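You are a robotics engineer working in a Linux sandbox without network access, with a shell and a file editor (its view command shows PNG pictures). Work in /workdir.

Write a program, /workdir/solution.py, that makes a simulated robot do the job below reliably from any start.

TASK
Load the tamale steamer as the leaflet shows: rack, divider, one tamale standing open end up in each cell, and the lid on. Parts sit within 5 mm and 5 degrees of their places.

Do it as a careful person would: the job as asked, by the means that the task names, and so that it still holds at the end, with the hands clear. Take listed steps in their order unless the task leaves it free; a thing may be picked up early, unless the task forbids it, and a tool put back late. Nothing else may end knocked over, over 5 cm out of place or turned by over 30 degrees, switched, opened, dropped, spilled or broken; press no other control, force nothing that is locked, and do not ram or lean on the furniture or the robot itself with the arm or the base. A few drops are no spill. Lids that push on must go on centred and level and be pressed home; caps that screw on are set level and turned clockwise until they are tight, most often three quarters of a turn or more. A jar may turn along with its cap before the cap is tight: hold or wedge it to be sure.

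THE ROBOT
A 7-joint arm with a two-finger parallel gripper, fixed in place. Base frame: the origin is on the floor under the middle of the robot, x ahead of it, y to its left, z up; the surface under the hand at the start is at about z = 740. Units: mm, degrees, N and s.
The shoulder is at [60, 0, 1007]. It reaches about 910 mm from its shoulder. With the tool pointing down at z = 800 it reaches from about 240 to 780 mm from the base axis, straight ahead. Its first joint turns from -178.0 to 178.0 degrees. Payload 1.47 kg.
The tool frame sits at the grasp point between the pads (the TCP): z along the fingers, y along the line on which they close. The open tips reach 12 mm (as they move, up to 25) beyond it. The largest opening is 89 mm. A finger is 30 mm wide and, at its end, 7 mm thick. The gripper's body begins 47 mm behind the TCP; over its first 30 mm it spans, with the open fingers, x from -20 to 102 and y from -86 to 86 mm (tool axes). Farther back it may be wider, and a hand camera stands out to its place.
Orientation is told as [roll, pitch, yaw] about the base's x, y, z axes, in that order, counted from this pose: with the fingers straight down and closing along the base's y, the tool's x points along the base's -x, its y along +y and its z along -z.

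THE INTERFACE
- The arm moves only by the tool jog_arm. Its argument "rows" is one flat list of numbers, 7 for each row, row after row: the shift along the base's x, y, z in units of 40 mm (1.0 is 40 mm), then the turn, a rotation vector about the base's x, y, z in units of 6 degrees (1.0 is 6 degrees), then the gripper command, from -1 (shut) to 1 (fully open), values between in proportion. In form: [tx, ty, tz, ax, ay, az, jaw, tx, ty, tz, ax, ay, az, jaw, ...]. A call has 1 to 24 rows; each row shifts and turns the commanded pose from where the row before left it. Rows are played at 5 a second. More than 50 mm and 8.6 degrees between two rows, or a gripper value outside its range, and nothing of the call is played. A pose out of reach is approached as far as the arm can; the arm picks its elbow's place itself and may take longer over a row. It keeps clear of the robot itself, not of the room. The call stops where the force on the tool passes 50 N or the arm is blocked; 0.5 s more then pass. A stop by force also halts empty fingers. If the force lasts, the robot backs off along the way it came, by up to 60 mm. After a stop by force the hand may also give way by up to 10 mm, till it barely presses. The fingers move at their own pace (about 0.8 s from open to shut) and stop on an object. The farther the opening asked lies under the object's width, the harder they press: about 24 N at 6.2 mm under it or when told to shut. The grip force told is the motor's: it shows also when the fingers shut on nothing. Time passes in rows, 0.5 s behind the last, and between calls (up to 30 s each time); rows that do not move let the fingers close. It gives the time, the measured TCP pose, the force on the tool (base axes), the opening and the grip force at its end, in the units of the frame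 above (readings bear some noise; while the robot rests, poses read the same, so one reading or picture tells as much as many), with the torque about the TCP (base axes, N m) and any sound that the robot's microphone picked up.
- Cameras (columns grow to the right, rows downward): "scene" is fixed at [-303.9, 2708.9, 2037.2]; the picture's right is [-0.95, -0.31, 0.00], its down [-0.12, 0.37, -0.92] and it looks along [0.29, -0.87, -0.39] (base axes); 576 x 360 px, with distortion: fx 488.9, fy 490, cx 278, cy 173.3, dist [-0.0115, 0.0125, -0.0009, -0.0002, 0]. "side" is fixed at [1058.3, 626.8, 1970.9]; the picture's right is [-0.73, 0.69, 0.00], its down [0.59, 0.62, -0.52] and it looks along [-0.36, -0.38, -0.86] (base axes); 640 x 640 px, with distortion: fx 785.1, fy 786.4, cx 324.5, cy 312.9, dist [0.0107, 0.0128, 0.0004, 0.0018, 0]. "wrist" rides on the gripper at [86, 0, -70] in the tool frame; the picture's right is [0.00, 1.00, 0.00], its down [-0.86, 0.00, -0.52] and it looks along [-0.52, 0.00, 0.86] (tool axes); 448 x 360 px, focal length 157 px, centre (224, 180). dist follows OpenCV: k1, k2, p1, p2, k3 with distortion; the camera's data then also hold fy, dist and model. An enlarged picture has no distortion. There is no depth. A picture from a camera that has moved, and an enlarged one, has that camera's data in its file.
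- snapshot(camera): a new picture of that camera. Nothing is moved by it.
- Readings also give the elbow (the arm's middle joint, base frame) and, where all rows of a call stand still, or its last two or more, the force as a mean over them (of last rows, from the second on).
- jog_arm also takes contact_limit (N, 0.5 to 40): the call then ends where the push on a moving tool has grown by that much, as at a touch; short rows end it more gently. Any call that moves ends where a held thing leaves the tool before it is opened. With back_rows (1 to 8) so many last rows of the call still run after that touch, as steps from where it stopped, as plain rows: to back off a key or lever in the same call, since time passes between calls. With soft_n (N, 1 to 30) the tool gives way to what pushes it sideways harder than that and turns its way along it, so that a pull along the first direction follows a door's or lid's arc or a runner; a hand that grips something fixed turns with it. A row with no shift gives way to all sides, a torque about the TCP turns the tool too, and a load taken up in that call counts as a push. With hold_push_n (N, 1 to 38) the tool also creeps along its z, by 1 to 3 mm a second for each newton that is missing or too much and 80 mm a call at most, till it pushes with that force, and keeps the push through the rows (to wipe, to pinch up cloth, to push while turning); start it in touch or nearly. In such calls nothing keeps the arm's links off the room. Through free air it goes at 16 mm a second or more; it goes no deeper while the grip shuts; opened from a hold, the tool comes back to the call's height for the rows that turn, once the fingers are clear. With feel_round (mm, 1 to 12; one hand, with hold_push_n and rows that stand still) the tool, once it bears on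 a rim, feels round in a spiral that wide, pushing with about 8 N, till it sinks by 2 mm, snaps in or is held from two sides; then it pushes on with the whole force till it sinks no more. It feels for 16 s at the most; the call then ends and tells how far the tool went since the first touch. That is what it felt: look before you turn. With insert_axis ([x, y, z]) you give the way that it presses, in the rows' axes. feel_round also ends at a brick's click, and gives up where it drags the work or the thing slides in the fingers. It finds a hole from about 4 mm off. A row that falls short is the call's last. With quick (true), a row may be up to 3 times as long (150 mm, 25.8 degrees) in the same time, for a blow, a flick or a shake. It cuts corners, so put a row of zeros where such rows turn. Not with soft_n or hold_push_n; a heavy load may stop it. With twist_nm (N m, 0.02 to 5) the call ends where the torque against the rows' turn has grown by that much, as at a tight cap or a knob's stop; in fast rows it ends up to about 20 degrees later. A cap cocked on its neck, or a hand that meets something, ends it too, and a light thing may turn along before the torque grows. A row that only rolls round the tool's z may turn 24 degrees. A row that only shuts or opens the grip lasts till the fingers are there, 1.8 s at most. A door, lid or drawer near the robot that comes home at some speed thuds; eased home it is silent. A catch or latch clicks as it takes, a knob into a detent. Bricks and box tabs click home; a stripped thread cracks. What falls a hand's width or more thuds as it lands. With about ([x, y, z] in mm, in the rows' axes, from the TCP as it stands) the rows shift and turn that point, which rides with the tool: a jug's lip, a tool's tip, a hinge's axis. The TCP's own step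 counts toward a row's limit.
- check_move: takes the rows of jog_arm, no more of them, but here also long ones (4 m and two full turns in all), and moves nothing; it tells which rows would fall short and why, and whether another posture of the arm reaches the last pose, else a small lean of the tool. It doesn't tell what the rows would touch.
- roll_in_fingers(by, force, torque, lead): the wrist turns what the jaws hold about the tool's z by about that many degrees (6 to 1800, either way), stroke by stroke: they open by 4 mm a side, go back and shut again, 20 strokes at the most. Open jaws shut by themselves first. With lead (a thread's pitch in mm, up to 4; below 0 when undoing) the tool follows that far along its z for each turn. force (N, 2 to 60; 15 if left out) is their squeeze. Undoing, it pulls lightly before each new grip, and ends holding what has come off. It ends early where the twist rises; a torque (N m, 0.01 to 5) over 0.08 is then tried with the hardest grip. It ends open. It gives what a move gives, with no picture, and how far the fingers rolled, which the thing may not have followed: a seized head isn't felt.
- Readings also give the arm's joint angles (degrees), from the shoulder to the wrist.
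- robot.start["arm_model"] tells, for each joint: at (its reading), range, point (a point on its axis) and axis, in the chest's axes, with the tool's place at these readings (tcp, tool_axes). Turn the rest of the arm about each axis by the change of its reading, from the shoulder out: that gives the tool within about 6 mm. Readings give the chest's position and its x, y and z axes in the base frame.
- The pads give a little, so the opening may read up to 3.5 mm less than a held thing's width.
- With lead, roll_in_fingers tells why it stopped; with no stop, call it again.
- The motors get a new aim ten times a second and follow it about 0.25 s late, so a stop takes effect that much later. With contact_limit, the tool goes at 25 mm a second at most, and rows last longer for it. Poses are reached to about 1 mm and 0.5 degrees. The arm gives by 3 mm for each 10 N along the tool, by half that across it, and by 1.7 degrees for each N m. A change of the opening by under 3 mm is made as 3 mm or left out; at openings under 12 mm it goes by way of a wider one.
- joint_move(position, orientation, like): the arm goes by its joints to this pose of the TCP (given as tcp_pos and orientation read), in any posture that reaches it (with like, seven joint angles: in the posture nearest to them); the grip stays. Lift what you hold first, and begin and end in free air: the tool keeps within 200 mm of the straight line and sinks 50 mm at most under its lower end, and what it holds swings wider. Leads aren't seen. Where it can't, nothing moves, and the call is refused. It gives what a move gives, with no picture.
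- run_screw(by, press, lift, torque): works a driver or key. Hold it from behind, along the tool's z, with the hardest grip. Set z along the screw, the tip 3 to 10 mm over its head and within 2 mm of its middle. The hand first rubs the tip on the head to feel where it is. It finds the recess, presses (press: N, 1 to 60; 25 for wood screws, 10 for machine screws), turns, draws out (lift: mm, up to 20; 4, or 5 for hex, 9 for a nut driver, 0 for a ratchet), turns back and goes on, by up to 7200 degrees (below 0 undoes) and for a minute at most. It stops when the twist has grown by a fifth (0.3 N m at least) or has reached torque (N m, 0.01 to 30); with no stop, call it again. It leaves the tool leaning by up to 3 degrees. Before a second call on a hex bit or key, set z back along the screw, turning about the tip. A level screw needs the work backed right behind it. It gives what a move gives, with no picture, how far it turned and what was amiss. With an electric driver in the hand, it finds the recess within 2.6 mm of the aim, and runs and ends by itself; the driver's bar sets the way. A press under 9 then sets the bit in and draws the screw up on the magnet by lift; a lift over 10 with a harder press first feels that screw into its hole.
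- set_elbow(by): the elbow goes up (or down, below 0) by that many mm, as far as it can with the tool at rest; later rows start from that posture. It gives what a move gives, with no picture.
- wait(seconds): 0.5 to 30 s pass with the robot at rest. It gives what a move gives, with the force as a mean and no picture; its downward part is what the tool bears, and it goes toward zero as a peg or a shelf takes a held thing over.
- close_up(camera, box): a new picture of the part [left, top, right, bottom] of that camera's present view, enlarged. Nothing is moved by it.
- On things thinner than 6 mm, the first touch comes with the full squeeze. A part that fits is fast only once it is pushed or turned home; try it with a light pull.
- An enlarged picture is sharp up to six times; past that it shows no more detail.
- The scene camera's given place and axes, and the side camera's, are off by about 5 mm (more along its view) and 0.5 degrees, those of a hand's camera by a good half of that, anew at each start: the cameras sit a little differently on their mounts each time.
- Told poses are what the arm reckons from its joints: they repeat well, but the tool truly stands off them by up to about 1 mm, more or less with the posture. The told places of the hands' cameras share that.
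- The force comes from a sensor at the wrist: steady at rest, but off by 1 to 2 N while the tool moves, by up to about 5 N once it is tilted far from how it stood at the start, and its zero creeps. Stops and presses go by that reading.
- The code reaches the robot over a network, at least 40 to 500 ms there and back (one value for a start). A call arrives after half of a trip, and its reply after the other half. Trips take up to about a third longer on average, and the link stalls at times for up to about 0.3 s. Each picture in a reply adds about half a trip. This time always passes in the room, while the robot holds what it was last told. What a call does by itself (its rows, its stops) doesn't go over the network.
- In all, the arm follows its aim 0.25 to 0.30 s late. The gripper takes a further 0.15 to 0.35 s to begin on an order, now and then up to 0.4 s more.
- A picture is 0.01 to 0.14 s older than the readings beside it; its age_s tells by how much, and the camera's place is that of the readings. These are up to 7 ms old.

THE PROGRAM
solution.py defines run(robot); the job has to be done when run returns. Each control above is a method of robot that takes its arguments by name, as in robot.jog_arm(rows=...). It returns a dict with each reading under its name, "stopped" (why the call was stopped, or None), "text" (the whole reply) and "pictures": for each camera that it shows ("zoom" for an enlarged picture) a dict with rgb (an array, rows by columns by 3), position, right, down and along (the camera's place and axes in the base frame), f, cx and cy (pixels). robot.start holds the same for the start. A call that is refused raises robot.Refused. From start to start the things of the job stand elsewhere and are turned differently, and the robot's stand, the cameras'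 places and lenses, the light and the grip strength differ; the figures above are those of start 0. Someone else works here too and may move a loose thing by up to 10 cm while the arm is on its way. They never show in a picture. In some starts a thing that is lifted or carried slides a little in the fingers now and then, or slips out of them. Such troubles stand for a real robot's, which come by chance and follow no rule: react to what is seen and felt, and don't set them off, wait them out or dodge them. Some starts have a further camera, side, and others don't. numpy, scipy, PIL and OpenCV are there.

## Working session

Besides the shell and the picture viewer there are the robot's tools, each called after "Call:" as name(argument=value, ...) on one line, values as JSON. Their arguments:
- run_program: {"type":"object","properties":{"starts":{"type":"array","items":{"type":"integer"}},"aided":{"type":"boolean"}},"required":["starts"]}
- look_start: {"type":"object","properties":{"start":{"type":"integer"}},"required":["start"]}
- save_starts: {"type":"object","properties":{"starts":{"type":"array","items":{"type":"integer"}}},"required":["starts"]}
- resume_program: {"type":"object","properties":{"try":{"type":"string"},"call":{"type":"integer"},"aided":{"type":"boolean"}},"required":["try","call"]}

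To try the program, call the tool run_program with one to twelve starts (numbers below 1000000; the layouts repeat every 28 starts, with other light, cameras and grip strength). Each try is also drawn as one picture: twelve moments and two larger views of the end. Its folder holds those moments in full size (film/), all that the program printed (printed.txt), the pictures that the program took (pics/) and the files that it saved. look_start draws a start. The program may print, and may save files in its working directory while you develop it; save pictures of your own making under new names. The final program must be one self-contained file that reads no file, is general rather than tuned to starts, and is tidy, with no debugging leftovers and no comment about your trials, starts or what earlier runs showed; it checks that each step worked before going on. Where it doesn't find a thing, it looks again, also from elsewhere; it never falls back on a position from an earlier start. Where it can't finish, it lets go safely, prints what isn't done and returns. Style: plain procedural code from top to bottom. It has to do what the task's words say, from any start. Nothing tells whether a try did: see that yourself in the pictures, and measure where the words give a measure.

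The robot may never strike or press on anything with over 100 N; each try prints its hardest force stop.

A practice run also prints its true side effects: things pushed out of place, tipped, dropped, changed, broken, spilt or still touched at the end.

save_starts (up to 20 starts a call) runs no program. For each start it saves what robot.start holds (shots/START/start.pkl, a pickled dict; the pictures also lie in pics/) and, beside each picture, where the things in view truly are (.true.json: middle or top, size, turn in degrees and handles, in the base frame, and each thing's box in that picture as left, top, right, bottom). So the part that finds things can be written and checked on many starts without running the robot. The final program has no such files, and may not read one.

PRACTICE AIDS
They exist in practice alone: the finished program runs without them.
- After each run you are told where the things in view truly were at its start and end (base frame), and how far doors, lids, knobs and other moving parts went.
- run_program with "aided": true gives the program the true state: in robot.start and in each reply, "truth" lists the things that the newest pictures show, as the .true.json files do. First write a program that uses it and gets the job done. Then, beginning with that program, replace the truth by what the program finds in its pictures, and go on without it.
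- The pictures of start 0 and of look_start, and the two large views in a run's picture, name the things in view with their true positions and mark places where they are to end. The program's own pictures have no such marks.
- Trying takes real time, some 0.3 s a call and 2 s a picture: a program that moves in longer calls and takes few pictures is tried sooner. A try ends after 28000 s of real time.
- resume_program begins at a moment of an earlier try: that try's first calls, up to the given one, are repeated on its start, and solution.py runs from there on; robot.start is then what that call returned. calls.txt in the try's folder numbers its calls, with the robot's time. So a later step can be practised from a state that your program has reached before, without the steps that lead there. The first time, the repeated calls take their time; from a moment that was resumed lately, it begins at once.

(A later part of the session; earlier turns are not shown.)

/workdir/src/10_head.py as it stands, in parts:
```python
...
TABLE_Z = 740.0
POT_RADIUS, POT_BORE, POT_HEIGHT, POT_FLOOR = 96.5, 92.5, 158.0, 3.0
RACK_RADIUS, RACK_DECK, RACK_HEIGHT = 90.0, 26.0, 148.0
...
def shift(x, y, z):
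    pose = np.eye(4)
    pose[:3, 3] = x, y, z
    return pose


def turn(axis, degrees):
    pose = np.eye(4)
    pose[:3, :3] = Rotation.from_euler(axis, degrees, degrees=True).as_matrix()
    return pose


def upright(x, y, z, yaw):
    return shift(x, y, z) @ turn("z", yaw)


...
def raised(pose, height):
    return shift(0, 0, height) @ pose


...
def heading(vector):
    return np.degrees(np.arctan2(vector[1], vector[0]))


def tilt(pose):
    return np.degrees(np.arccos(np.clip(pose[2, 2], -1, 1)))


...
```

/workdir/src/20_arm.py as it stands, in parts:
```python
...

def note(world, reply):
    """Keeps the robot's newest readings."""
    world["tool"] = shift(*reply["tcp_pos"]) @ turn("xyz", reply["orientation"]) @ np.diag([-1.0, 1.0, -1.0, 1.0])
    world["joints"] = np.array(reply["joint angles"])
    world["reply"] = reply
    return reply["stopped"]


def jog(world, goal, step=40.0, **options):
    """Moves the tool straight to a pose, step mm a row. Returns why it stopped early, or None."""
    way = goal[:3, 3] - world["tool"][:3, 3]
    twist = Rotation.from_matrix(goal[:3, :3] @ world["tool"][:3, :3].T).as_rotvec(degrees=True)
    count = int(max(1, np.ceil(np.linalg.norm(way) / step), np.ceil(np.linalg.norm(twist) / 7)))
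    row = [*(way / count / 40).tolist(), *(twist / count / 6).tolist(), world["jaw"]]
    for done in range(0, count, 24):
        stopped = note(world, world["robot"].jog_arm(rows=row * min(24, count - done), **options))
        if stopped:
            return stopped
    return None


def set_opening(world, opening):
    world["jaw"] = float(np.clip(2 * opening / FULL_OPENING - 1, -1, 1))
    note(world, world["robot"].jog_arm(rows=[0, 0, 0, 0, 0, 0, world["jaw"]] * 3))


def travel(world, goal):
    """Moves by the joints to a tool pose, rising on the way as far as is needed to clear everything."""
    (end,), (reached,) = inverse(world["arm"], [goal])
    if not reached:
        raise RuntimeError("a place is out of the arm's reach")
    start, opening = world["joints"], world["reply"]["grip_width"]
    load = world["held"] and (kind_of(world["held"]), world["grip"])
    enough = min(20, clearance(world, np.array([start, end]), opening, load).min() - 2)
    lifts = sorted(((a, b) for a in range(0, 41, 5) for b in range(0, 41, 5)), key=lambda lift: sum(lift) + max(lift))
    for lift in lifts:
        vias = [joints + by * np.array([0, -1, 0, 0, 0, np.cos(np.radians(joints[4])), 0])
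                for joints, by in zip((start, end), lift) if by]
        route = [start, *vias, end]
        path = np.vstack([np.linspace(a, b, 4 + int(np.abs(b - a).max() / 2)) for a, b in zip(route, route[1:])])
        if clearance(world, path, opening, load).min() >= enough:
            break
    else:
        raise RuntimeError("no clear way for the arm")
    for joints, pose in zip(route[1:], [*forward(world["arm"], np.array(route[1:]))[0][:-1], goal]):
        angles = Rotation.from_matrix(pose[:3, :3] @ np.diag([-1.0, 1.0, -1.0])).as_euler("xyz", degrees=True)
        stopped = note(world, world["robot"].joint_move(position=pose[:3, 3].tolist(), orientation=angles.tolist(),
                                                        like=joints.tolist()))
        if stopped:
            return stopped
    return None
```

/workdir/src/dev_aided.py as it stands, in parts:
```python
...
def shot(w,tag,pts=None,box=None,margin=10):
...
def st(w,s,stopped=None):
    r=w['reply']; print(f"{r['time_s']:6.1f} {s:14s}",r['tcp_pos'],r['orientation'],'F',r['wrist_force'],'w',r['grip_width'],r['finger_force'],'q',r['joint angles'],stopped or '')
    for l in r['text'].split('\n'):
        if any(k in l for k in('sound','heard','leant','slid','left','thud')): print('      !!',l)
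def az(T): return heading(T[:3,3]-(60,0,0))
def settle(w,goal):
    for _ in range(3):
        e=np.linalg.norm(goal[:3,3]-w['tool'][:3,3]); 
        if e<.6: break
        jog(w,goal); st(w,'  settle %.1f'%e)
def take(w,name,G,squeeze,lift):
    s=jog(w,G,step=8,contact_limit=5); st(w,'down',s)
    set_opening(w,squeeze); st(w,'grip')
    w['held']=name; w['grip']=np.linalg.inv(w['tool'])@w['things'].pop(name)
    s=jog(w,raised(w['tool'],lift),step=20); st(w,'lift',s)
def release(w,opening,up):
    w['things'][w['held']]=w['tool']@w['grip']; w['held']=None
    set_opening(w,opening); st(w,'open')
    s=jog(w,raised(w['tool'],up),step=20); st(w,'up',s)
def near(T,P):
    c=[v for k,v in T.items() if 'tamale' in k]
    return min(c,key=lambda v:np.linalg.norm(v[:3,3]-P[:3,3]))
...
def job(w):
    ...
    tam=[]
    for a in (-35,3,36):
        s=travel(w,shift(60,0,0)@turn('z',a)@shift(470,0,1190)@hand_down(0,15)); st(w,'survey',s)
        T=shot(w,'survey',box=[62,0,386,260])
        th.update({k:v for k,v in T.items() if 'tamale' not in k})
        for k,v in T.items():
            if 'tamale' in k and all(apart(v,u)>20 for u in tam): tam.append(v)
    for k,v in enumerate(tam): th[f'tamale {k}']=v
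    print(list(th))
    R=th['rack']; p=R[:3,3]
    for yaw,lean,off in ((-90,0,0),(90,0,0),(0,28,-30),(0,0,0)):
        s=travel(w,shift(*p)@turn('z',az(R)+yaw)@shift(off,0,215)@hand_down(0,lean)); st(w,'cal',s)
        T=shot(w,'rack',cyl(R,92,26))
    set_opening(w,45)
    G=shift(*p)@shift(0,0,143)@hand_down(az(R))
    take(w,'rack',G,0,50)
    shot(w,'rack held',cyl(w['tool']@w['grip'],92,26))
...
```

View /workdir/viz/a.png

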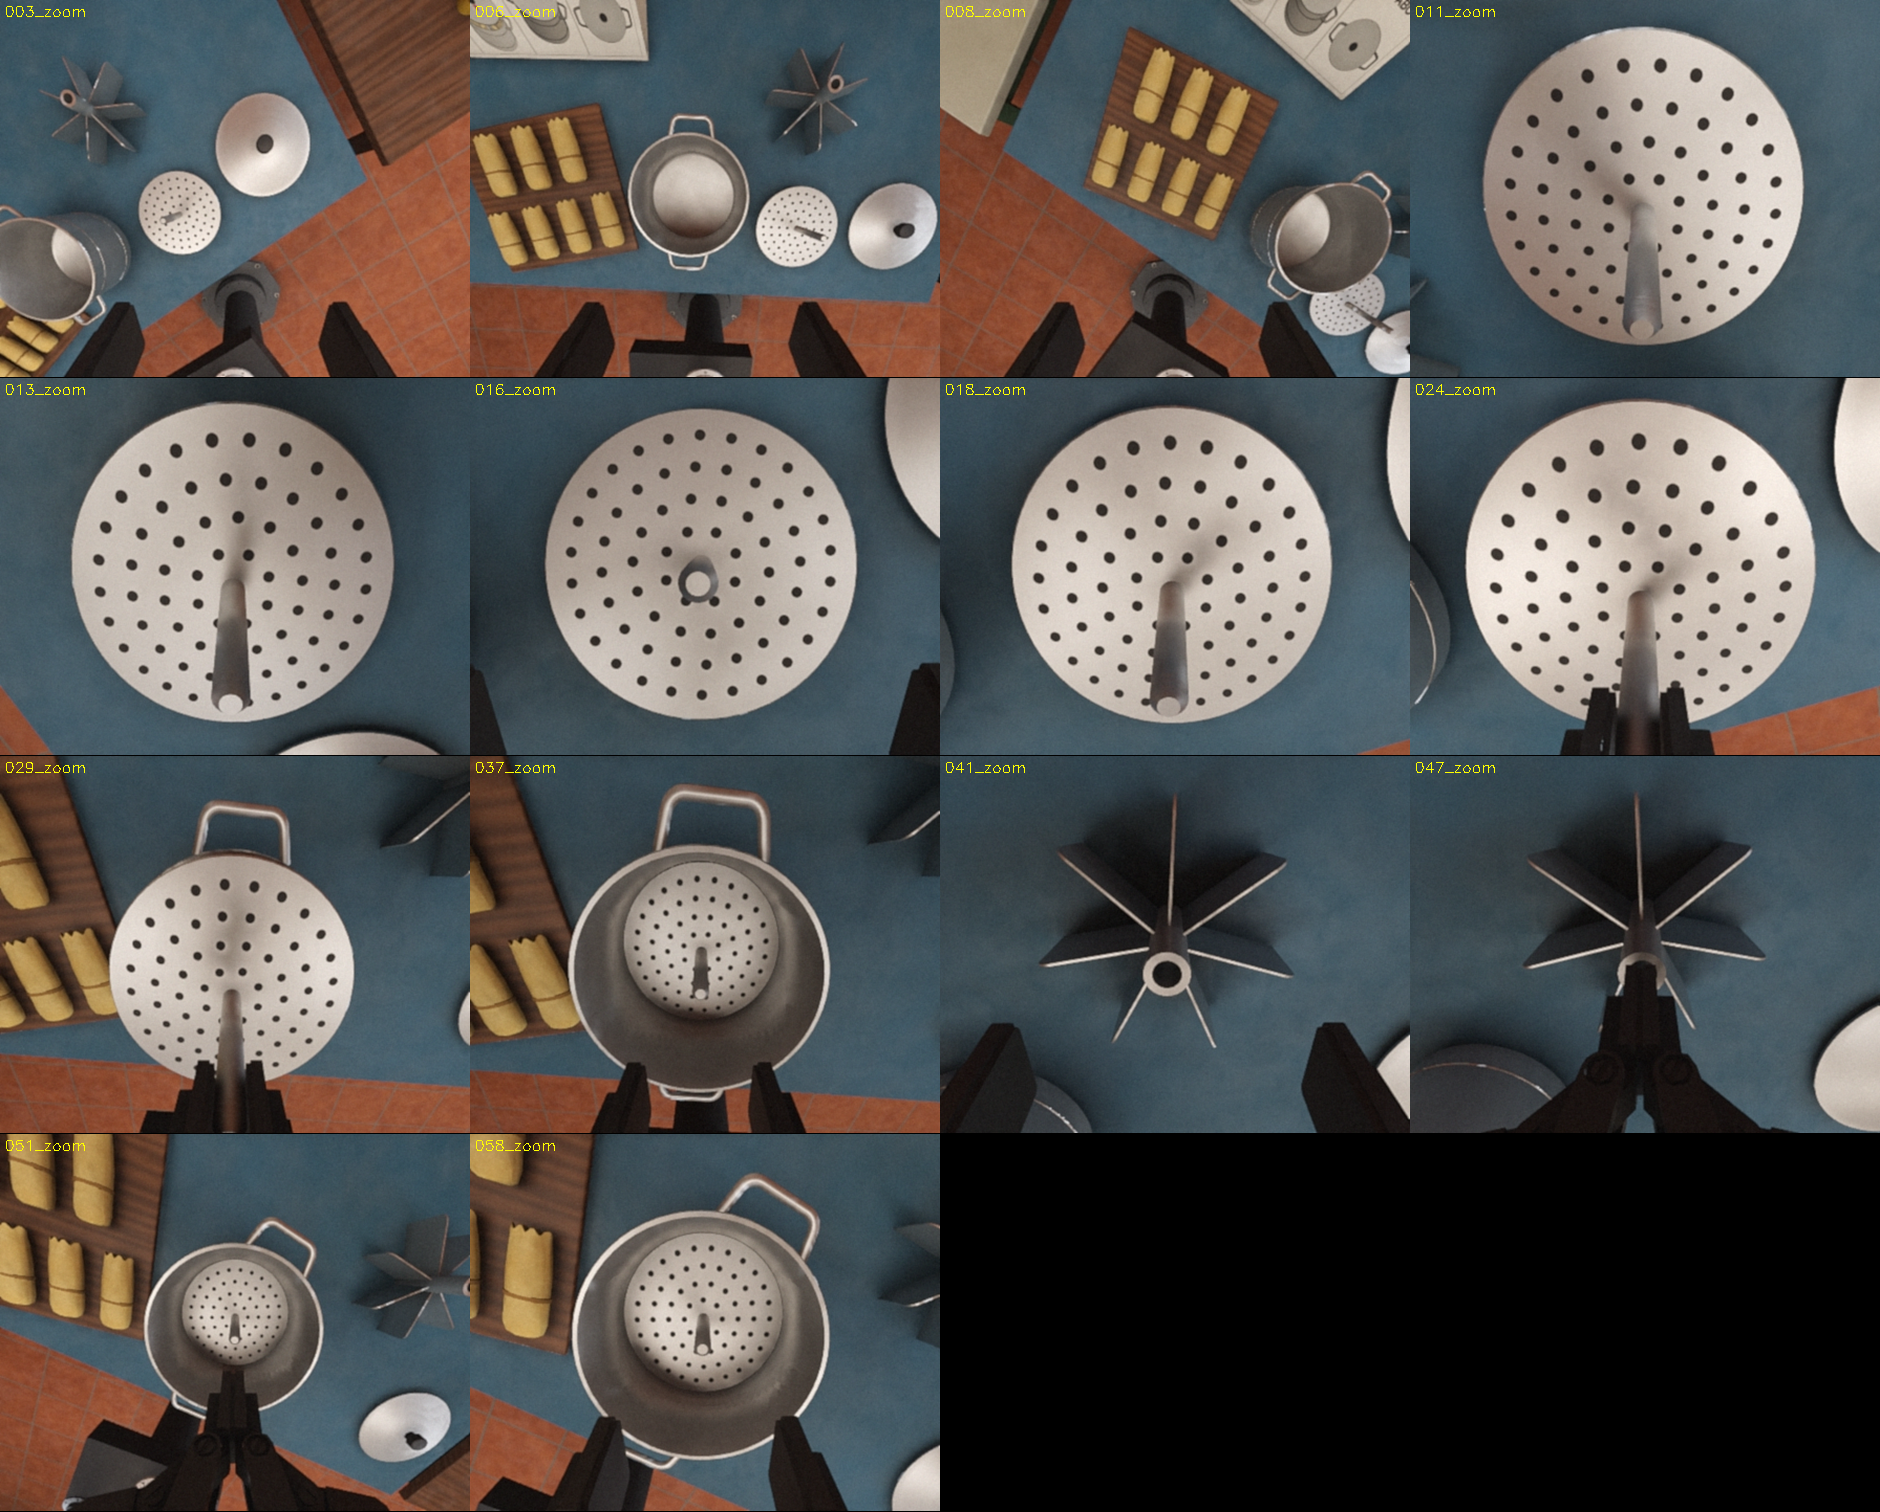

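```bash
cd /workdir; python3 - <<'E'
import re
s=open('src/20_arm.py').read()
s=s.replace('''    way = goal[:3, 3] - world["tool"][:3, 3]
    twist = Rotation.from_matrix(goal[:3, :3] @ world["tool"][:3, :3].T).as_rotvec(degrees=True)''','''    way = goal[:3, 3] - world["aim"][:3, 3]
    twist = Rotation.from_matrix(goal[:3, :3] @ world["aim"][:3, :3].T).as_rotvec(degrees=True)''')
s=s.replace('''        stopped = note(world, world["robot"].jog_arm(rows=row * min(24, count - done), **options))''','''        stopped = note(world, world["robot"].jog_arm(rows=row * min(24, count - done), **options), goal)''')
s=s.replace('''def note(world, reply):
    """Keeps the robot's newest readings."""''','''def note(world, reply, aim=None):
    """Keeps the robot's newest readings and the pose that it is told to hold."""''')
s=s.replace('''    world["reply"] = reply
''','''    world["reply"] = reply
    world["aim"] = world["tool"] if aim is None or reply["stopped"] else aim
''')
s=s.replace('''world["jaw"]] * 3))''','''world["jaw"]] * 3), world["aim"])''')
s=s.replace('''like=joints.tolist()))''','''like=joints.tolist()), pose)''')
open('src/20_arm.py','w').write(s)
s=open('src/10_head.py').read()
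s=s.replace('158.0, 3.0','158.0, 4.0')
open('src/10_head.py','w').write(s)
s=open('src/dev_aided.py').read()
s=s.replace('''def settle(w,goal):
    for _ in range(3):
        e=np.linalg.norm(goal[:3,3]-w['tool'][:3,3]); 
        if e<.6: break
        jog(w,goal); st(w,'  settle %.1f'%e)''','''def settle(w,goal):
    if np.abs(goal-w['aim']).max()>.3: jog(w,goal); st(w,'settle')''')
s=s.replace('''def take(w,name,G,squeeze,lift):
''','''def take(w,name,G,squeeze,lift):
    op=w['reply']['grip_width']; T0=w['things'][name]
    for k in range(3):
        if not take1(w,name,G,squeeze,lift): return
        w['held']=None; set_opening(w,op); jog(w,raised(G,80))
        T=shot(w,'after slip',box=[0,0,448,360]); t=near(T,T0) if 'tamale' in name else T[name]; print('SLIP',t[:3,3],heading(t[:,0]),tilt(t))
        G=(t@np.linalg.inv(T0) if 'tamale' in name else shift(*(t[:3,3]-T0[:3,3])))@G; T0=w['things'][name]=t; jog(w,raised(G,60))
def take1(w,name,G,squeeze,lift):
''')
s=s.replace('''st(w,'lift',s)''','''st(w,'lift',s); return s''')
s=s.replace('''    print(list(th))''','''    if 'board' not in th:
        a=heading(tam[0][:,2]); c=np.array([t[:3,3] for t in tam])@turn('z',a)[:3,:3]; c=turn('z',a)[:3,:3]@(c.min(0)+c.max(0))/2; th['board']=upright(c[0],c[1],740,a)
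    print(list(th))''')
s=s.replace("29+57","30+57")
open('src/dev_aided.py','w').write(s)
E
cat src/10_head.py src/20_arm.py src/dev_aided.py > solution.py
```

```text
(no output)
```

Call:
run_program(starts=[8,1], aided=true)

```text
start 8: the program ran to its end; ended at 309 s after 183 calls; force stops 0; side effects: none; picture: runs/009_start8/film.png
truly, at the start (base frame, mm): steamer pot middle [585.0, 50.0, 819.0], turned 0.0 degrees; steamer rack middle [531.0, -184.0, 814.0], turned -90.0 degrees; steamer divider middle [772.0, -170.0, 796.0], turned -94.0 degrees; husk tamale middle [474.0, 463.0, 768.0], turned -77.0 degrees; husk tamale middle [492.0, 388.0, 768.0], turned -77.0 degrees; husk tamale middle [510.0, 312.0, 768.0], turned -77.0 degrees; husk tamale middle [528.0, 236.0, 768.0], turned -77.0 degrees; husk tamale middle [627.0, 460.0, 768.0], turned -77.0 degrees; husk tamale middle [645.0, 384.0, 768.0], turned -77.0 degrees; husk tamale middle [663.0, 308.0, 768.0], turned -77.0 degrees; steamer lid middle [540.0, -410.0, 766.0], turned 93.0 degrees
truly, at the end (base frame, mm): steamer pot middle [585.0, 50.0, 819.0], turned 0.0 degrees; steamer rack middle [590.0, -152.0, 814.0], turned -90.0 degrees; steamer divider middle [583.0, 51.0, 800.0], turned -42.0 degrees; husk tamale middle [649.0, 49.0, 801.0], turned 178.0 degrees; husk tamale middle [626.0, 100.0, 801.0], turned 51.0 degrees; husk tamale middle [527.0, 77.0, 801.0], turned 153.0 degrees; husk tamale middle [627.0, 460.0, 768.0], turned -77.0 degrees; husk tamale middle [645.0, 384.0, 768.0], turned -77.0 degrees; husk tamale middle [635.0, 287.0, 768.0], turned -85.0 degrees; steamer lid middle [540.0, -410.0, 766.0], turned 93.0 degrees; tamale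 board middle [574.0, 367.0, 746.0], turned -77.0 degrees; steamer leaflet middle [927.0, 360.0, 873.0], turned -88.0 degrees
    [527.2, 77.9, 1017.4] [0.1, -0.1, 154.2] F [0.0, 0.3, -1.1] w 30.0 10.0 q [9.4, -0.7, 0.1, 109.4, 0.0, 71.5, 35.3] 
    in hand [-0.   0.4 -0. ] 0.0
 281.7 cell down      [527.4, 78.2, 867.2] [0.1, -0.1, 154.2] F [-0.1, 0.4, -1.1] w 30.0 10.2 q [9.3, 8.3, 0.3, 124.4, -0.1, 47.5, 35.4] 
 283.3 open           [527.4, 78.2, 867.4] [0.1, -0.1, 154.2] F [-0.1, 0.4, -0.1] w 37.6 0.1 q [9.3, 8.3, 0.3, 124.4, -0.1, 47.5, 35.4] 
 285.4 up             [527.3, 78.0, 988.4] [0.1, -0.1, 154.2] F [0.0, 0.5, -0.2] w 37.6 0.1 q [9.1, 0.1, 0.4, 113.3, 0.0, 66.7, 35.3] 
    placed [64.   0.8 61. ] -1.2857142857142876 0.0 [585.  50. 740.]
plan tamale 6 -5 14.224016579489216 [513.02145887 270.17104384 809.        ] -107.00000000000003 0.32460355399999985
 290.2 over tam       [668.1, 308.9, 861.8] [0.1, -5.0, -166.9] F [0.5, 0.7, -0.2] w 61.6 0.1 q [26.2, 58.0, 0.9, 45.4, 0.4, 81.6, 13.5] 
 293.3 down           [668.1, 309.0, 782.3] [0.0, -5.0, -167.0] F [0.3, 0.7, 0.2] w 61.6 0.1 q [26.1, 61.4, 1.0, 52.3, 0.3, 71.1, 13.4] 
 294.9 grip           [668.1, 309.0, 782.6] [0.0, -5.0, -167.0] F [0.4, 0.6, 0.7] w 44.9 5.1 q [26.1, 61.4, 1.0, 52.3, 0.3, 71.2, 13.4] 
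 296.4 lift           [667.8, 308.7, 842.4] [0.0, -5.0, -167.0] F [0.0, 0.4, -1.1] w 44.9 4.3 q [26.1, 58.1, 1.0, 48.4, 0.3, 78.4, 13.6] 
 298.5 stand          [628.2, 273.8, 825.8] [-1.0, 7.6, 176.4] F [0.1, 1.1, -0.4] w 42.4 0.1 q [21.3, 35.1, 6.2, 94.1, -9.4, 44.2, 36.1] the held thing left the tool; the commanded pose is now the measured one
      !! heard: thud
      !! stopped: the held thing left the tool; the commanded pose is now the measured one
    in hand [  8.7  11.6 -42.4] 89.99999999999999
 305.3 stand down     [499.2, 274.7, 807.0] [1.7, 84.6, 164.7] F [-1.6, 1.3, 0.4] w 42.4 0.0 q [97.5, 47.1, -41.5, 127.1, -88.2, 55.0, 166.6] 
 307.3 open           [499.3, 274.6, 806.9] [-3.0, 84.7, 160.0] F [-1.7, 1.4, 0.5] w 88.8 0.1 q [97.5, 47.2, -41.5, 127.1, -88.2, 55.2, 167.2] 
 308.9 up             [499.8, 275.7, 885.0] [-2.8, 84.5, 159.9] F [-1.7, 1.8, 0.5] w 88.8 0.1 q [102.9, 33.2, -48.5, 131.9, -90.4, 57.6, 158.0] 
    standing [635. 287. 768.] 89.99999999999999
Traceback (most recent call last):
  File "solution.py", line 338, in run
    try: job(w)
         ~~~^^^
  File "solution.py", line 419, in job
    s=travel(w,raised(G,75)); st(w,'over standing',s)
  File "solution.py", line 261, in travel
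    raise RuntimeError("a place is out of the arm's reach")
RuntimeError: a place is out of the arm's reach

start 1: the program ran to its end; ended at 363 s after 218 calls; force stops 0; side effects: none; picture: runs/009_start1/film.png
truly, at the start (base frame, mm): steamer pot middle [580.0, 2.0, 819.0], turned -3.0 degrees; steamer rack middle [527.0, -213.0, 814.0], turned -91.0 degrees; steamer divider middle [758.0, -236.0, 796.0], turned -84.0 degrees; husk tamale middle [520.0, 416.0, 768.0], turned -94.0 degrees; husk tamale middle [514.0, 338.0, 768.0], turned -94.0 degrees; husk tamale middle [508.0, 261.0, 768.0], turned -94.0 degrees; husk tamale middle [502.0, 183.0, 768.0], turned -94.0 degrees; husk tamale middle [664.0, 366.0, 768.0], turned -94.0 degrees; husk tamale middle [659.0, 289.0, 768.0], turned -94.0 degrees; husk tamale middle [653.0, 211.0, 768.0], turned -94.0 degrees; steamer lid middle [509.0, -453.0, 766.0], turned -11.0 degrees
truly, at the end (base frame, mm): steamer pot middle [582.0, 4.0, 819.0], turned -3.0 degrees; steamer rack middle [422.0, -119.0, 814.0], turned -76.0 degrees; steamer divider middle [580.0, 7.0, 800.0], turned -57.0 degrees; husk tamale middle [647.0, 0.0, 801.0], turned 177.0 degrees; husk tamale middle [526.0, 35.0, 801.0], turned 153.0 degrees; husk tamale middle [664.0, 366.0, 768.0], turned -94.0 degrees; husk tamale middle [576.0, 308.0, 768.0], turned -93.0 degrees; husk tamale middle [523.0, -22.0, 801.0], turned 23.0 degrees; steamer lid middle [509.0, -453.0, 766.0], turned -11.0 degrees; tamale board middle [586.0, 294.0, 746.0], turned -94.0 degrees; steamer leaflet middle [894.0, 262.0, 873.0], turned -94.0 degrees
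7] 
 322.0 lift           [498.8, 220.6, 894.9] [0.1, -0.2, -104.1] F [-0.2, 0.0, -0.7] w 29.6 15.4 q [25.4, 8.7, 1.4, 118.7, -0.5, 52.6, -48.7] 
 329.2 over cell      [522.8, -20.9, 1017.1] [0.1, -0.1, 22.7] F [-0.2, 0.0, -0.7] w 29.6 16.0 q [-1.7, -2.8, -0.9, 111.8, 0.1, 70.9, 154.6] 
    in hand [ 0.2 -1.3  0.4] 0.9999999999999002
 336.0 cell down      [522.8, -21.1, 867.7] [0.1, -0.2, 22.7] F [-0.3, -0.1, -0.6] w 29.6 15.3 q [-1.7, 6.3, -1.0, 127.0, 0.4, 46.6, 154.4] 
 337.8 open           [522.7, -21.1, 867.8] [0.1, -0.2, 22.7] F [-0.3, -0.1, 0.4] w 38.0 0.2 q [-1.7, 6.2, -1.0, 127.0, 0.4, 46.6, 154.4] 
 339.8 up             [522.6, -21.1, 988.2] [0.1, -0.2, 22.7] F [-0.4, 0.0, 0.0] w 38.0 0.1 q [-1.6, -2.1, -1.1, 115.8, 0.1, 66.1, 154.6] 
    placed [64.5  1.2 61. ] -179.7142857142857 0.0 [582.   4. 740.]
plan tamale 5 -10 23.697481528986373 [504.77543732 299.93526382 809.        ] -104.0 0.3208809840000004
 345.9 over tam       [664.1, 288.5, 860.9] [-0.2, -10.2, 176.0] F [-0.2, 0.3, 0.4] w 62.0 0.0 q [23.2, 60.9, 1.6, 40.0, 3.5, 88.1, 27.6] 
 349.5 down           [664.4, 288.3, 782.4] [0.0, -9.9, 176.0] F [-0.4, 0.3, 0.5] w 62.0 0.1 q [23.3, 63.1, 1.4, 48.9, 3.5, 76.8, 27.0] 
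 351.1 grip           [664.4, 288.3, 782.4] [0.0, -9.9, 176.0] F [-0.4, 0.2, 0.4] w 43.2 0.1 q [23.3, 63.1, 1.4, 48.9, 3.5, 76.8, 27.0] 
 352.5 lift           [664.6, 288.7, 842.0] [0.0, -9.9, 176.0] F [-0.2, 0.3, 0.1] w 43.2 0.1 q [23.3, 60.6, 1.5, 43.6, 3.4, 84.6, 27.5] 
 356.8 stand          [490.6, 302.8, 859.2] [-0.6, 80.3, 165.6] F [-1.0, -1.3, 1.1] w 43.2 0.2 q [58.5, 25.2, 0.4, 130.6, -102.0, 74.2, 156.0] 
    in hand [ 71.3   8.3 -85.8] 89.99999999999999
 359.6 stand down     [491.1, 303.1, 808.6] [-0.7, 80.3, 165.5] F [-0.8, -1.2, 1.2] w 43.2 0.1 q [58.5, 33.9, 0.6, 127.3, -103.3, 75.6, 161.5] 
 361.6 open           [491.2, 303.1, 808.7] [-0.7, 80.2, 165.4] F [-0.8, -1.1, 1.3] w 88.8 0.0 q [58.5, 33.9, 0.6, 127.3, -103.3, 75.6, 161.5] 
 363.4 up             [491.3, 303.1, 889.8] [-0.6, 80.2, 165.5] F [-0.8, -1.1, 0.9] w 88.8 0.1 q [57.6, 20.2, 1.1, 131.8, -101.2, 73.5, 152.2] 
    standing [576. 308. 768.] 89.99999999999999
Traceback (most recent call last):
  File "solution.py", line 338, in run
    try: job(w)
         ~~~^^^
  File "solution.py", line 419, in job
    s=travel(w,raised(G,75)); st(w,'over standing',s)
  File "solution.py", line 261, in travel
    raise RuntimeError("a place is out of the arm's reach")
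RuntimeError: a place is out of the arm's reach
```

```bash
cd /workdir && ls && cat src/10_head.py src/20_arm.py
```

```text
kin.py
lib0.py
m2.py
m3.py
m4.py
meas.py
pics
runs
shots
solution.py
src
start0
viz
"""Loads the tamale steamer: rack, divider, seven upright tamales, lid.

Only the wrist camera is used. Things are found by fitting their outlines to the edges in its
pictures. A tamale is first stood up on the board, then taken from above and lowered into its cell.
Poses are 4 x 4 matrices in the base frame; lengths are in mm and angles in degrees.
"""
import cv2
import numpy as np
from scipy.spatial import cKDTree
from scipy.spatial.transform import Rotation

# Sizes of the things; heights count from each thing's own foot.
TABLE_Z = 740.0
POT_RADIUS, POT_BORE, POT_HEIGHT, POT_FLOOR = 96.5, 92.5, 158.0, 4.0
RACK_RADIUS, RACK_DECK, RACK_HEIGHT = 90.0, 26.0, 148.0
RACK_HOLE_RINGS = ((21.6, 8), (39.6, 14), (57.6, 20), (75.6, 26))
VANE_RADIUS, VANE_HEIGHT, TUBE_RADIUS, TUBE_BORE, TUBE_HEIGHT = 88.0, 65.0, 12.0, 7.5, 112.0
LID_RADIUS, LID_EDGE, KNOB_RADIUS, LID_HEIGHT = 98.0, 10.0, 17.0, 53.0
TAMALE_WIDTH, TAMALE_THICKNESS, TAMALE_LENGTH = 47.0, 33.0, 114.0
BOARD_HALF_X, BOARD_HALF_Y, BOARD_HEIGHT = 155.0, 160.0, 12.0
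LEAFLET_HALF_WIDTH, LEAFLET_DEPTH, LEAFLET_HEIGHT = 210.0, 165.0, 265.0
CELLS = 7
CELL_ANGLE = 360.0 / CELLS
CELL_RADIUS = 64.0

FULL_OPENING = 88.8


# ---------------------------------------------------------------- poses

def shift(x, y, z):
    pose = np.eye(4)
    pose[:3, 3] = x, y, z
    return pose


def turn(axis, degrees):
    pose = np.eye(4)
    pose[:3, :3] = Rotation.from_euler(axis, degrees, degrees=True).as_matrix()
    return pose


def upright(x, y, z, yaw):
    return shift(x, y, z) @ turn("z", yaw)


def hand_down(yaw=0.0, lean=0.0):
    """Fingers down, the camera's side towards yaw; a positive lean raises the camera."""
    return turn("z", yaw) @ turn("y", -lean) @ np.diag([1.0, -1.0, -1.0, 1.0])


def raised(pose, height):
    return shift(0, 0, height) @ pose


def apply(pose, points):
    """Points (n x 3) carried by one pose or by a stack of poses."""
    return points @ np.swapaxes(pose[..., :3, :3], -1, -2) + pose[..., None, :3, 3]


def heading(vector):
    return np.degrees(np.arctan2(vector[1], vector[0]))


def tilt(pose):
    return np.degrees(np.arccos(np.clip(pose[2, 2], -1, 1)))


def wrap(angle, period=360.0):
    return (angle + period / 2) % period - period / 2


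def apart(pose, other):
    """Level distance between two poses."""
    return np.linalg.norm(pose[:2, 3] - other[:2, 3])


# ---------------------------------------------------------------- the arm's kinematics

def read_arm_model(start):
    model = start["arm_model"]
    chest = np.eye(4)
    chest[:3, :3] = np.transpose(start["chest axes"])
    chest[:3, 3] = start["chest position"]
    axes = np.array(model["axis"]) @ chest[:3, :3].T
    tool = np.eye(4)
    tool[:3, :3] = Rotation.from_matrix(np.transpose(model["tool_axes"])).as_matrix()
    tool[:3, 3] = model["tcp"]
    return {"at": np.array(model["at"]), "range": np.array(model["range"]), "tool": chest @ tool,
            "points": apply(chest, np.array(model["point"])),
            "axes": axes / np.linalg.norm(axes, axis=1, keepdims=True)}


def forward(arm, joints):
    """Tool poses, and a point and the direction of each joint's axis, for n x 7 joint angles."""
    chain = np.tile(np.eye(4), (len(joints), 1, 1))
    points, axes = [], []
    for point, axis, angle in zip(arm["points"], arm["axes"], np.radians(joints - arm["at"]).T):
        points.append(chain[:, :3, :3] @ point + chain[:, :3, 3])
        axes.append(chain[:, :3, :3] @ axis)
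        link = np.tile(np.eye(4), (len(joints), 1, 1))
        link[:, :3, :3] = Rotation.from_rotvec(angle[:, None] * axis).as_matrix()
        link[:, :3, 3] = point - link[:, :3, :3] @ point
        chain = chain @ link
    return chain @ arm["tool"], np.stack(points, 1), np.stack(axes, 1)


def inverse(arm, poses):
    """Joint angles for a stack of tool poses, and which of the poses are in easy reach.

    The elbow stays up and the wrist is bent so that its bulk lies above the tool's axis.
    """
    poses = np.array(poses)
    wrist = poses[:, :3, 3] - 250 * poses[:, :3, 2] - arm["points"][0]
    joints = np.tile([0.0, 25.0, 0.0, 90.0, 0.0, 70.0, 0.0], (len(poses), 1))
    joints[:, 0] = heading(wrist.T)
    for joint, column in ((4, 2), (6, 0)):
        tools, _, axes = forward(arm, joints)
        axis, have, want = axes[:, joint], tools[:, :3, column], poses[:, :3, column]
        along = (have * axis).sum(1) * (want * axis).sum(1)
        joints[:, joint] = np.degrees(np.arctan2((np.cross(have, want) * axis).sum(1), (have * want).sum(1) - along))
    free = [0, 1, 3, 4, 5, 6]
    for _ in range(25):
        tools, points, axes = forward(arm, joints)
        twist = Rotation.from_matrix(poses[:, :3, :3] @ np.swapaxes(tools[:, :3, :3], 1, 2)).as_rotvec()
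        error = np.hstack([(poses[:, :3, 3] - tools[:, :3, 3]) / 300, twist])
        columns = np.concatenate([np.cross(axes, tools[:, None, :3, 3] - points) / 300, axes], 2)[:, free]
        step = np.linalg.solve(columns @ np.swapaxes(columns, 1, 2) + 1e-3 * np.eye(6), columns @ error[..., None])
        step = np.degrees(step[..., 0])
        joints[:, free] += step / np.maximum(1, np.abs(step).max(1, keepdims=True) / 25)
        joints = np.clip(wrap(joints), [-120, -45, 0, 36, -180, 15, -180], [120, 105, 0, 155, 180, 130, 180])
    inside = ((joints > arm["range"][:, 0] + 6) & (joints < arm["range"][:, 1] - 6)).all(1)
    return joints, inside & (np.linalg.norm(error, axis=1) < 2e-3)


# ---------------------------------------------------------------- clearance

def tip_reach(opening):
    """How far the fingertips stand out beyond the TCP."""
    return np.interp(opening, [0, 35, 47, 62, 75, FULL_OPENING], [25, 25, 23.5, 21, 17, 12])


def hand_spheres(opening):
    """Spheres (x, y, z, radius; tool frame) that cover the fingers, the gripper's body and the camera."""
    tip, half = tip_reach(opening), opening / 2
    apex = np.interp(opening, [0, 35, 62, FULL_OPENING], [50, 62, 72, 80])
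    spheres = [(0, 0, -150, 40), (0, 0, -190, 42), (0, 0, -235, 44), (-42, 0, -104, 27), (90, 0, -78, 21),
               (55, 0, -105, 10)]
    for side in (-1, 1):
        spheres += [(x, side * (half + 3.5), tip - back, 3.5) for x in (-12, 0, 12) for back in (3.5, 15, 28)]
        spheres += [(0, side * (half + 6), tip - back, 8) for back in (18, 30)]
        spheres += [(x, side * (half + 10), tip - 47, 8) for x in (-7, 7)]
        spheres += [(0, side * (apex + half + 10) / 2, tip - 63, 10), (0, side * apex, tip - 80, 10),
                    (0, side * 28, -70, 27), (0, side * 22, -110, 33), (0, side * 45, -160, 12)]
    return np.array(spheres + [(0, 0, -70, 25)], float)


def load_spheres(kind):
    """Spheres that cover a carried thing, in its own frame."""
    if kind == "tamale":
        return np.array([(x, 0, z, 16.5) for x in (-7, 7) for z in (-40, -20, 0, 20, 40)])
    radius, top = {"rack": (RACK_RADIUS, RACK_DECK), "divider": (VANE_RADIUS, VANE_HEIGHT),
                   "lid": (LID_RADIUS, LID_EDGE)}[kind]
    rings = [circle(r, z, 24) for r in (radius - 5, radius / 2) for z in (5, top - 5)]
    return np.column_stack([np.vstack(rings), np.full(96, 5.0)])


def blocks(kind, pose):
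    """Upright blocks (x, y, yaw, half length, half width, rounding, top) that cover a thing."""
    if kind == "tamale":
        if tilt(pose) < 45:
            return [(*pose[:2, 3], heading(pose[:, 0]), 7, 0, 16.5, pose[2, 3] + TAMALE_LENGTH / 2)]
        top = pose[2, 3] + 16.5 + 7 * abs(pose[2, 0]) + 45 * abs(pose[2, 2])
        return [(*pose[:2, 3], heading(pose[:, 2]), 49, 15.5, 8, top)]
    parts = {"pot": [(0, 0, 0, POT_RADIUS, POT_HEIGHT), (0, 120, 27, 9, POT_HEIGHT - 8)],
             "rack": [(0, 0, 0, RACK_RADIUS, RACK_DECK), (0, 0, 0, 7, RACK_HEIGHT)],
             "divider": [(0, 0, 0, VANE_RADIUS, VANE_HEIGHT), (0, 0, 0, TUBE_RADIUS, TUBE_HEIGHT)],
             "lid": [(0, 0, 0, LID_RADIUS, 18), (0, 0, 0, 55, 27), (0, 0, 0, KNOB_RADIUS, LID_HEIGHT)],
             "board": [(0, BOARD_HALF_X, BOARD_HALF_Y, 0, BOARD_HEIGHT)],
             "leaflet": [(LEAFLET_DEPTH * k / 8 + 30, 30, LEAFLET_HALF_WIDTH, 0, LEAFLET_HEIGHT * (k + 1) / 8)
                         for k in range(8)]}[kind]
    return [(*(pose @ [x, 0, 0, 1])[:2], heading(pose[:, 0]), length, width, rounding, pose[2, 3] + top)
            for x, length, width, rounding, top in parts]


def kind_of(name):
    return name.split()[0]


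def gap_to_things(world, centres, radii, ignore=()):
    """For each set of spheres (centres: n x m x 3), the least gap to the table and the things on it."""
    gap = centres[..., 2] - (0 if "table" in ignore else world["table"])
    for name, pose in world["things"].items():
        if name in ignore:
            continue
        for x, y, yaw, length, width, rounding, top in blocks(kind_of(name), pose):
            local = np.abs((centres[..., :2] - (x, y)) @ turn("z", yaw)[:2, :2]) - (length, width)
            side = np.linalg.norm(np.maximum(local, 0), axis=-1) + np.minimum(local.max(-1), 0) - rounding
            above = centres[..., 2] - top
            outside = np.hypot(np.maximum(side, 0), np.maximum(above, 0))
            gap = np.minimum(gap, outside + np.minimum(np.maximum(side, above), 0))
    return (gap - radii).min(-1)


def clearance(world, joints, opening, load=None, ignore=()):
    """The least gap of the arm, the hand and its load (kind, pose in the tool frame) in each posture."""
    tools, points, axes = forward(world["arm"], joints)
    spheres = hand_spheres(opening)
    if load:
        carried = load_spheres(load[0])
        spheres = np.vstack([spheres, np.column_stack([apply(load[1], carried[:, :3]), carried[:, 3]])])
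    elbow, wrist = points[:, 3], points[:, 4]
    links = [wrist, wrist + 55 * axes[:, 5], wrist - 55 * axes[:, 5], wrist - 90 * axes[:, 4],
             wrist - 180 * axes[:, 4], (elbow + wrist) / 2, elbow]
    centres = np.concatenate([apply(tools, spheres[:, :3]), np.stack(links, 1)], 1)
    return gap_to_things(world, centres, np.r_[spheres[:, 3], 50, 46, 46, 60, 55, 55, 70], ignore)


def room(world, poses, opening, load=None, ignore=()):
    """The clearance at each of the tool poses; -inf where one is out of reach."""
    joints, reached = inverse(world["arm"], poses)
    gaps = np.full(len(joints), -np.inf)
    if reached.any():
        gaps[reached] = clearance(world, joints[reached], opening, load, ignore)
    return gaps


# ---------------------------------------------------------------- moving

def note(world, reply, aim=None):
    """Keeps the robot's newest readings and the pose that it is told to hold."""
    world["tool"] = shift(*reply["tcp_pos"]) @ turn("xyz", reply["orientation"]) @ np.diag([-1.0, 1.0, -1.0, 1.0])
    world["joints"] = np.array(reply["joint angles"])
    world["reply"] = reply
    world["aim"] = world["tool"] if aim is None or reply["stopped"] else aim
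    return reply["stopped"]


def jog(world, goal, step=40.0, **options):
    """Moves the tool straight to a pose, step mm a row. Returns why it stopped early, or None."""
    way = goal[:3, 3] - world["aim"][:3, 3]
    twist = Rotation.from_matrix(goal[:3, :3] @ world["aim"][:3, :3].T).as_rotvec(degrees=True)
    count = int(max(1, np.ceil(np.linalg.norm(way) / step), np.ceil(np.linalg.norm(twist) / 7)))
    row = [*(way / count / 40).tolist(), *(twist / count / 6).tolist(), world["jaw"]]
    for done in range(0, count, 24):
        stopped = note(world, world["robot"].jog_arm(rows=row * min(24, count - done), **options), goal)
        if stopped:
            return stopped
    return None


def set_opening(world, opening):
    world["jaw"] = float(np.clip(2 * opening / FULL_OPENING - 1, -1, 1))
    note(world, world["robot"].jog_arm(rows=[0, 0, 0, 0, 0, 0, world["jaw"]] * 3), world["aim"])


def travel(world, goal):
    """Moves by the joints to a tool pose, rising on the way as far as is needed to clear everything."""
    (end,), (reached,) = inverse(world["arm"], [goal])
    if not reached:
        raise RuntimeError("a place is out of the arm's reach")
    start, opening = world["joints"], world["reply"]["grip_width"]
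    load = world["held"] and (kind_of(world["held"]), world["grip"])
    enough = min(20, clearance(world, np.array([start, end]), opening, load).min() - 2)
    lifts = sorted(((a, b) for a in range(0, 41, 5) for b in range(0, 41, 5)), key=lambda lift: sum(lift) + max(lift))
    for lift in lifts:
        vias = [joints + by * np.array([0, -1, 0, 0, 0, np.cos(np.radians(joints[4])), 0])
                for joints, by in zip((start, end), lift) if by]
        route = [start, *vias, end]
        path = np.vstack([np.linspace(a, b, 4 + int(np.abs(b - a).max() / 2)) for a, b in zip(route, route[1:])])
        if clearance(world, path, opening, load).min() >= enough:
            break
    else:
        raise RuntimeError("no clear way for the arm")
    for joints, pose in zip(route[1:], [*forward(world["arm"], np.array(route[1:]))[0][:-1], goal]):
        angles = Rotation.from_matrix(pose[:3, :3] @ np.diag([-1.0, 1.0, -1.0])).as_euler("xyz", degrees=True)
        stopped = note(world, world["robot"].joint_move(position=pose[:3, 3].tolist(), orientation=angles.tolist(),
                                                        like=joints.tolist()), pose)
        if stopped:
            return stopped
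    return None
```

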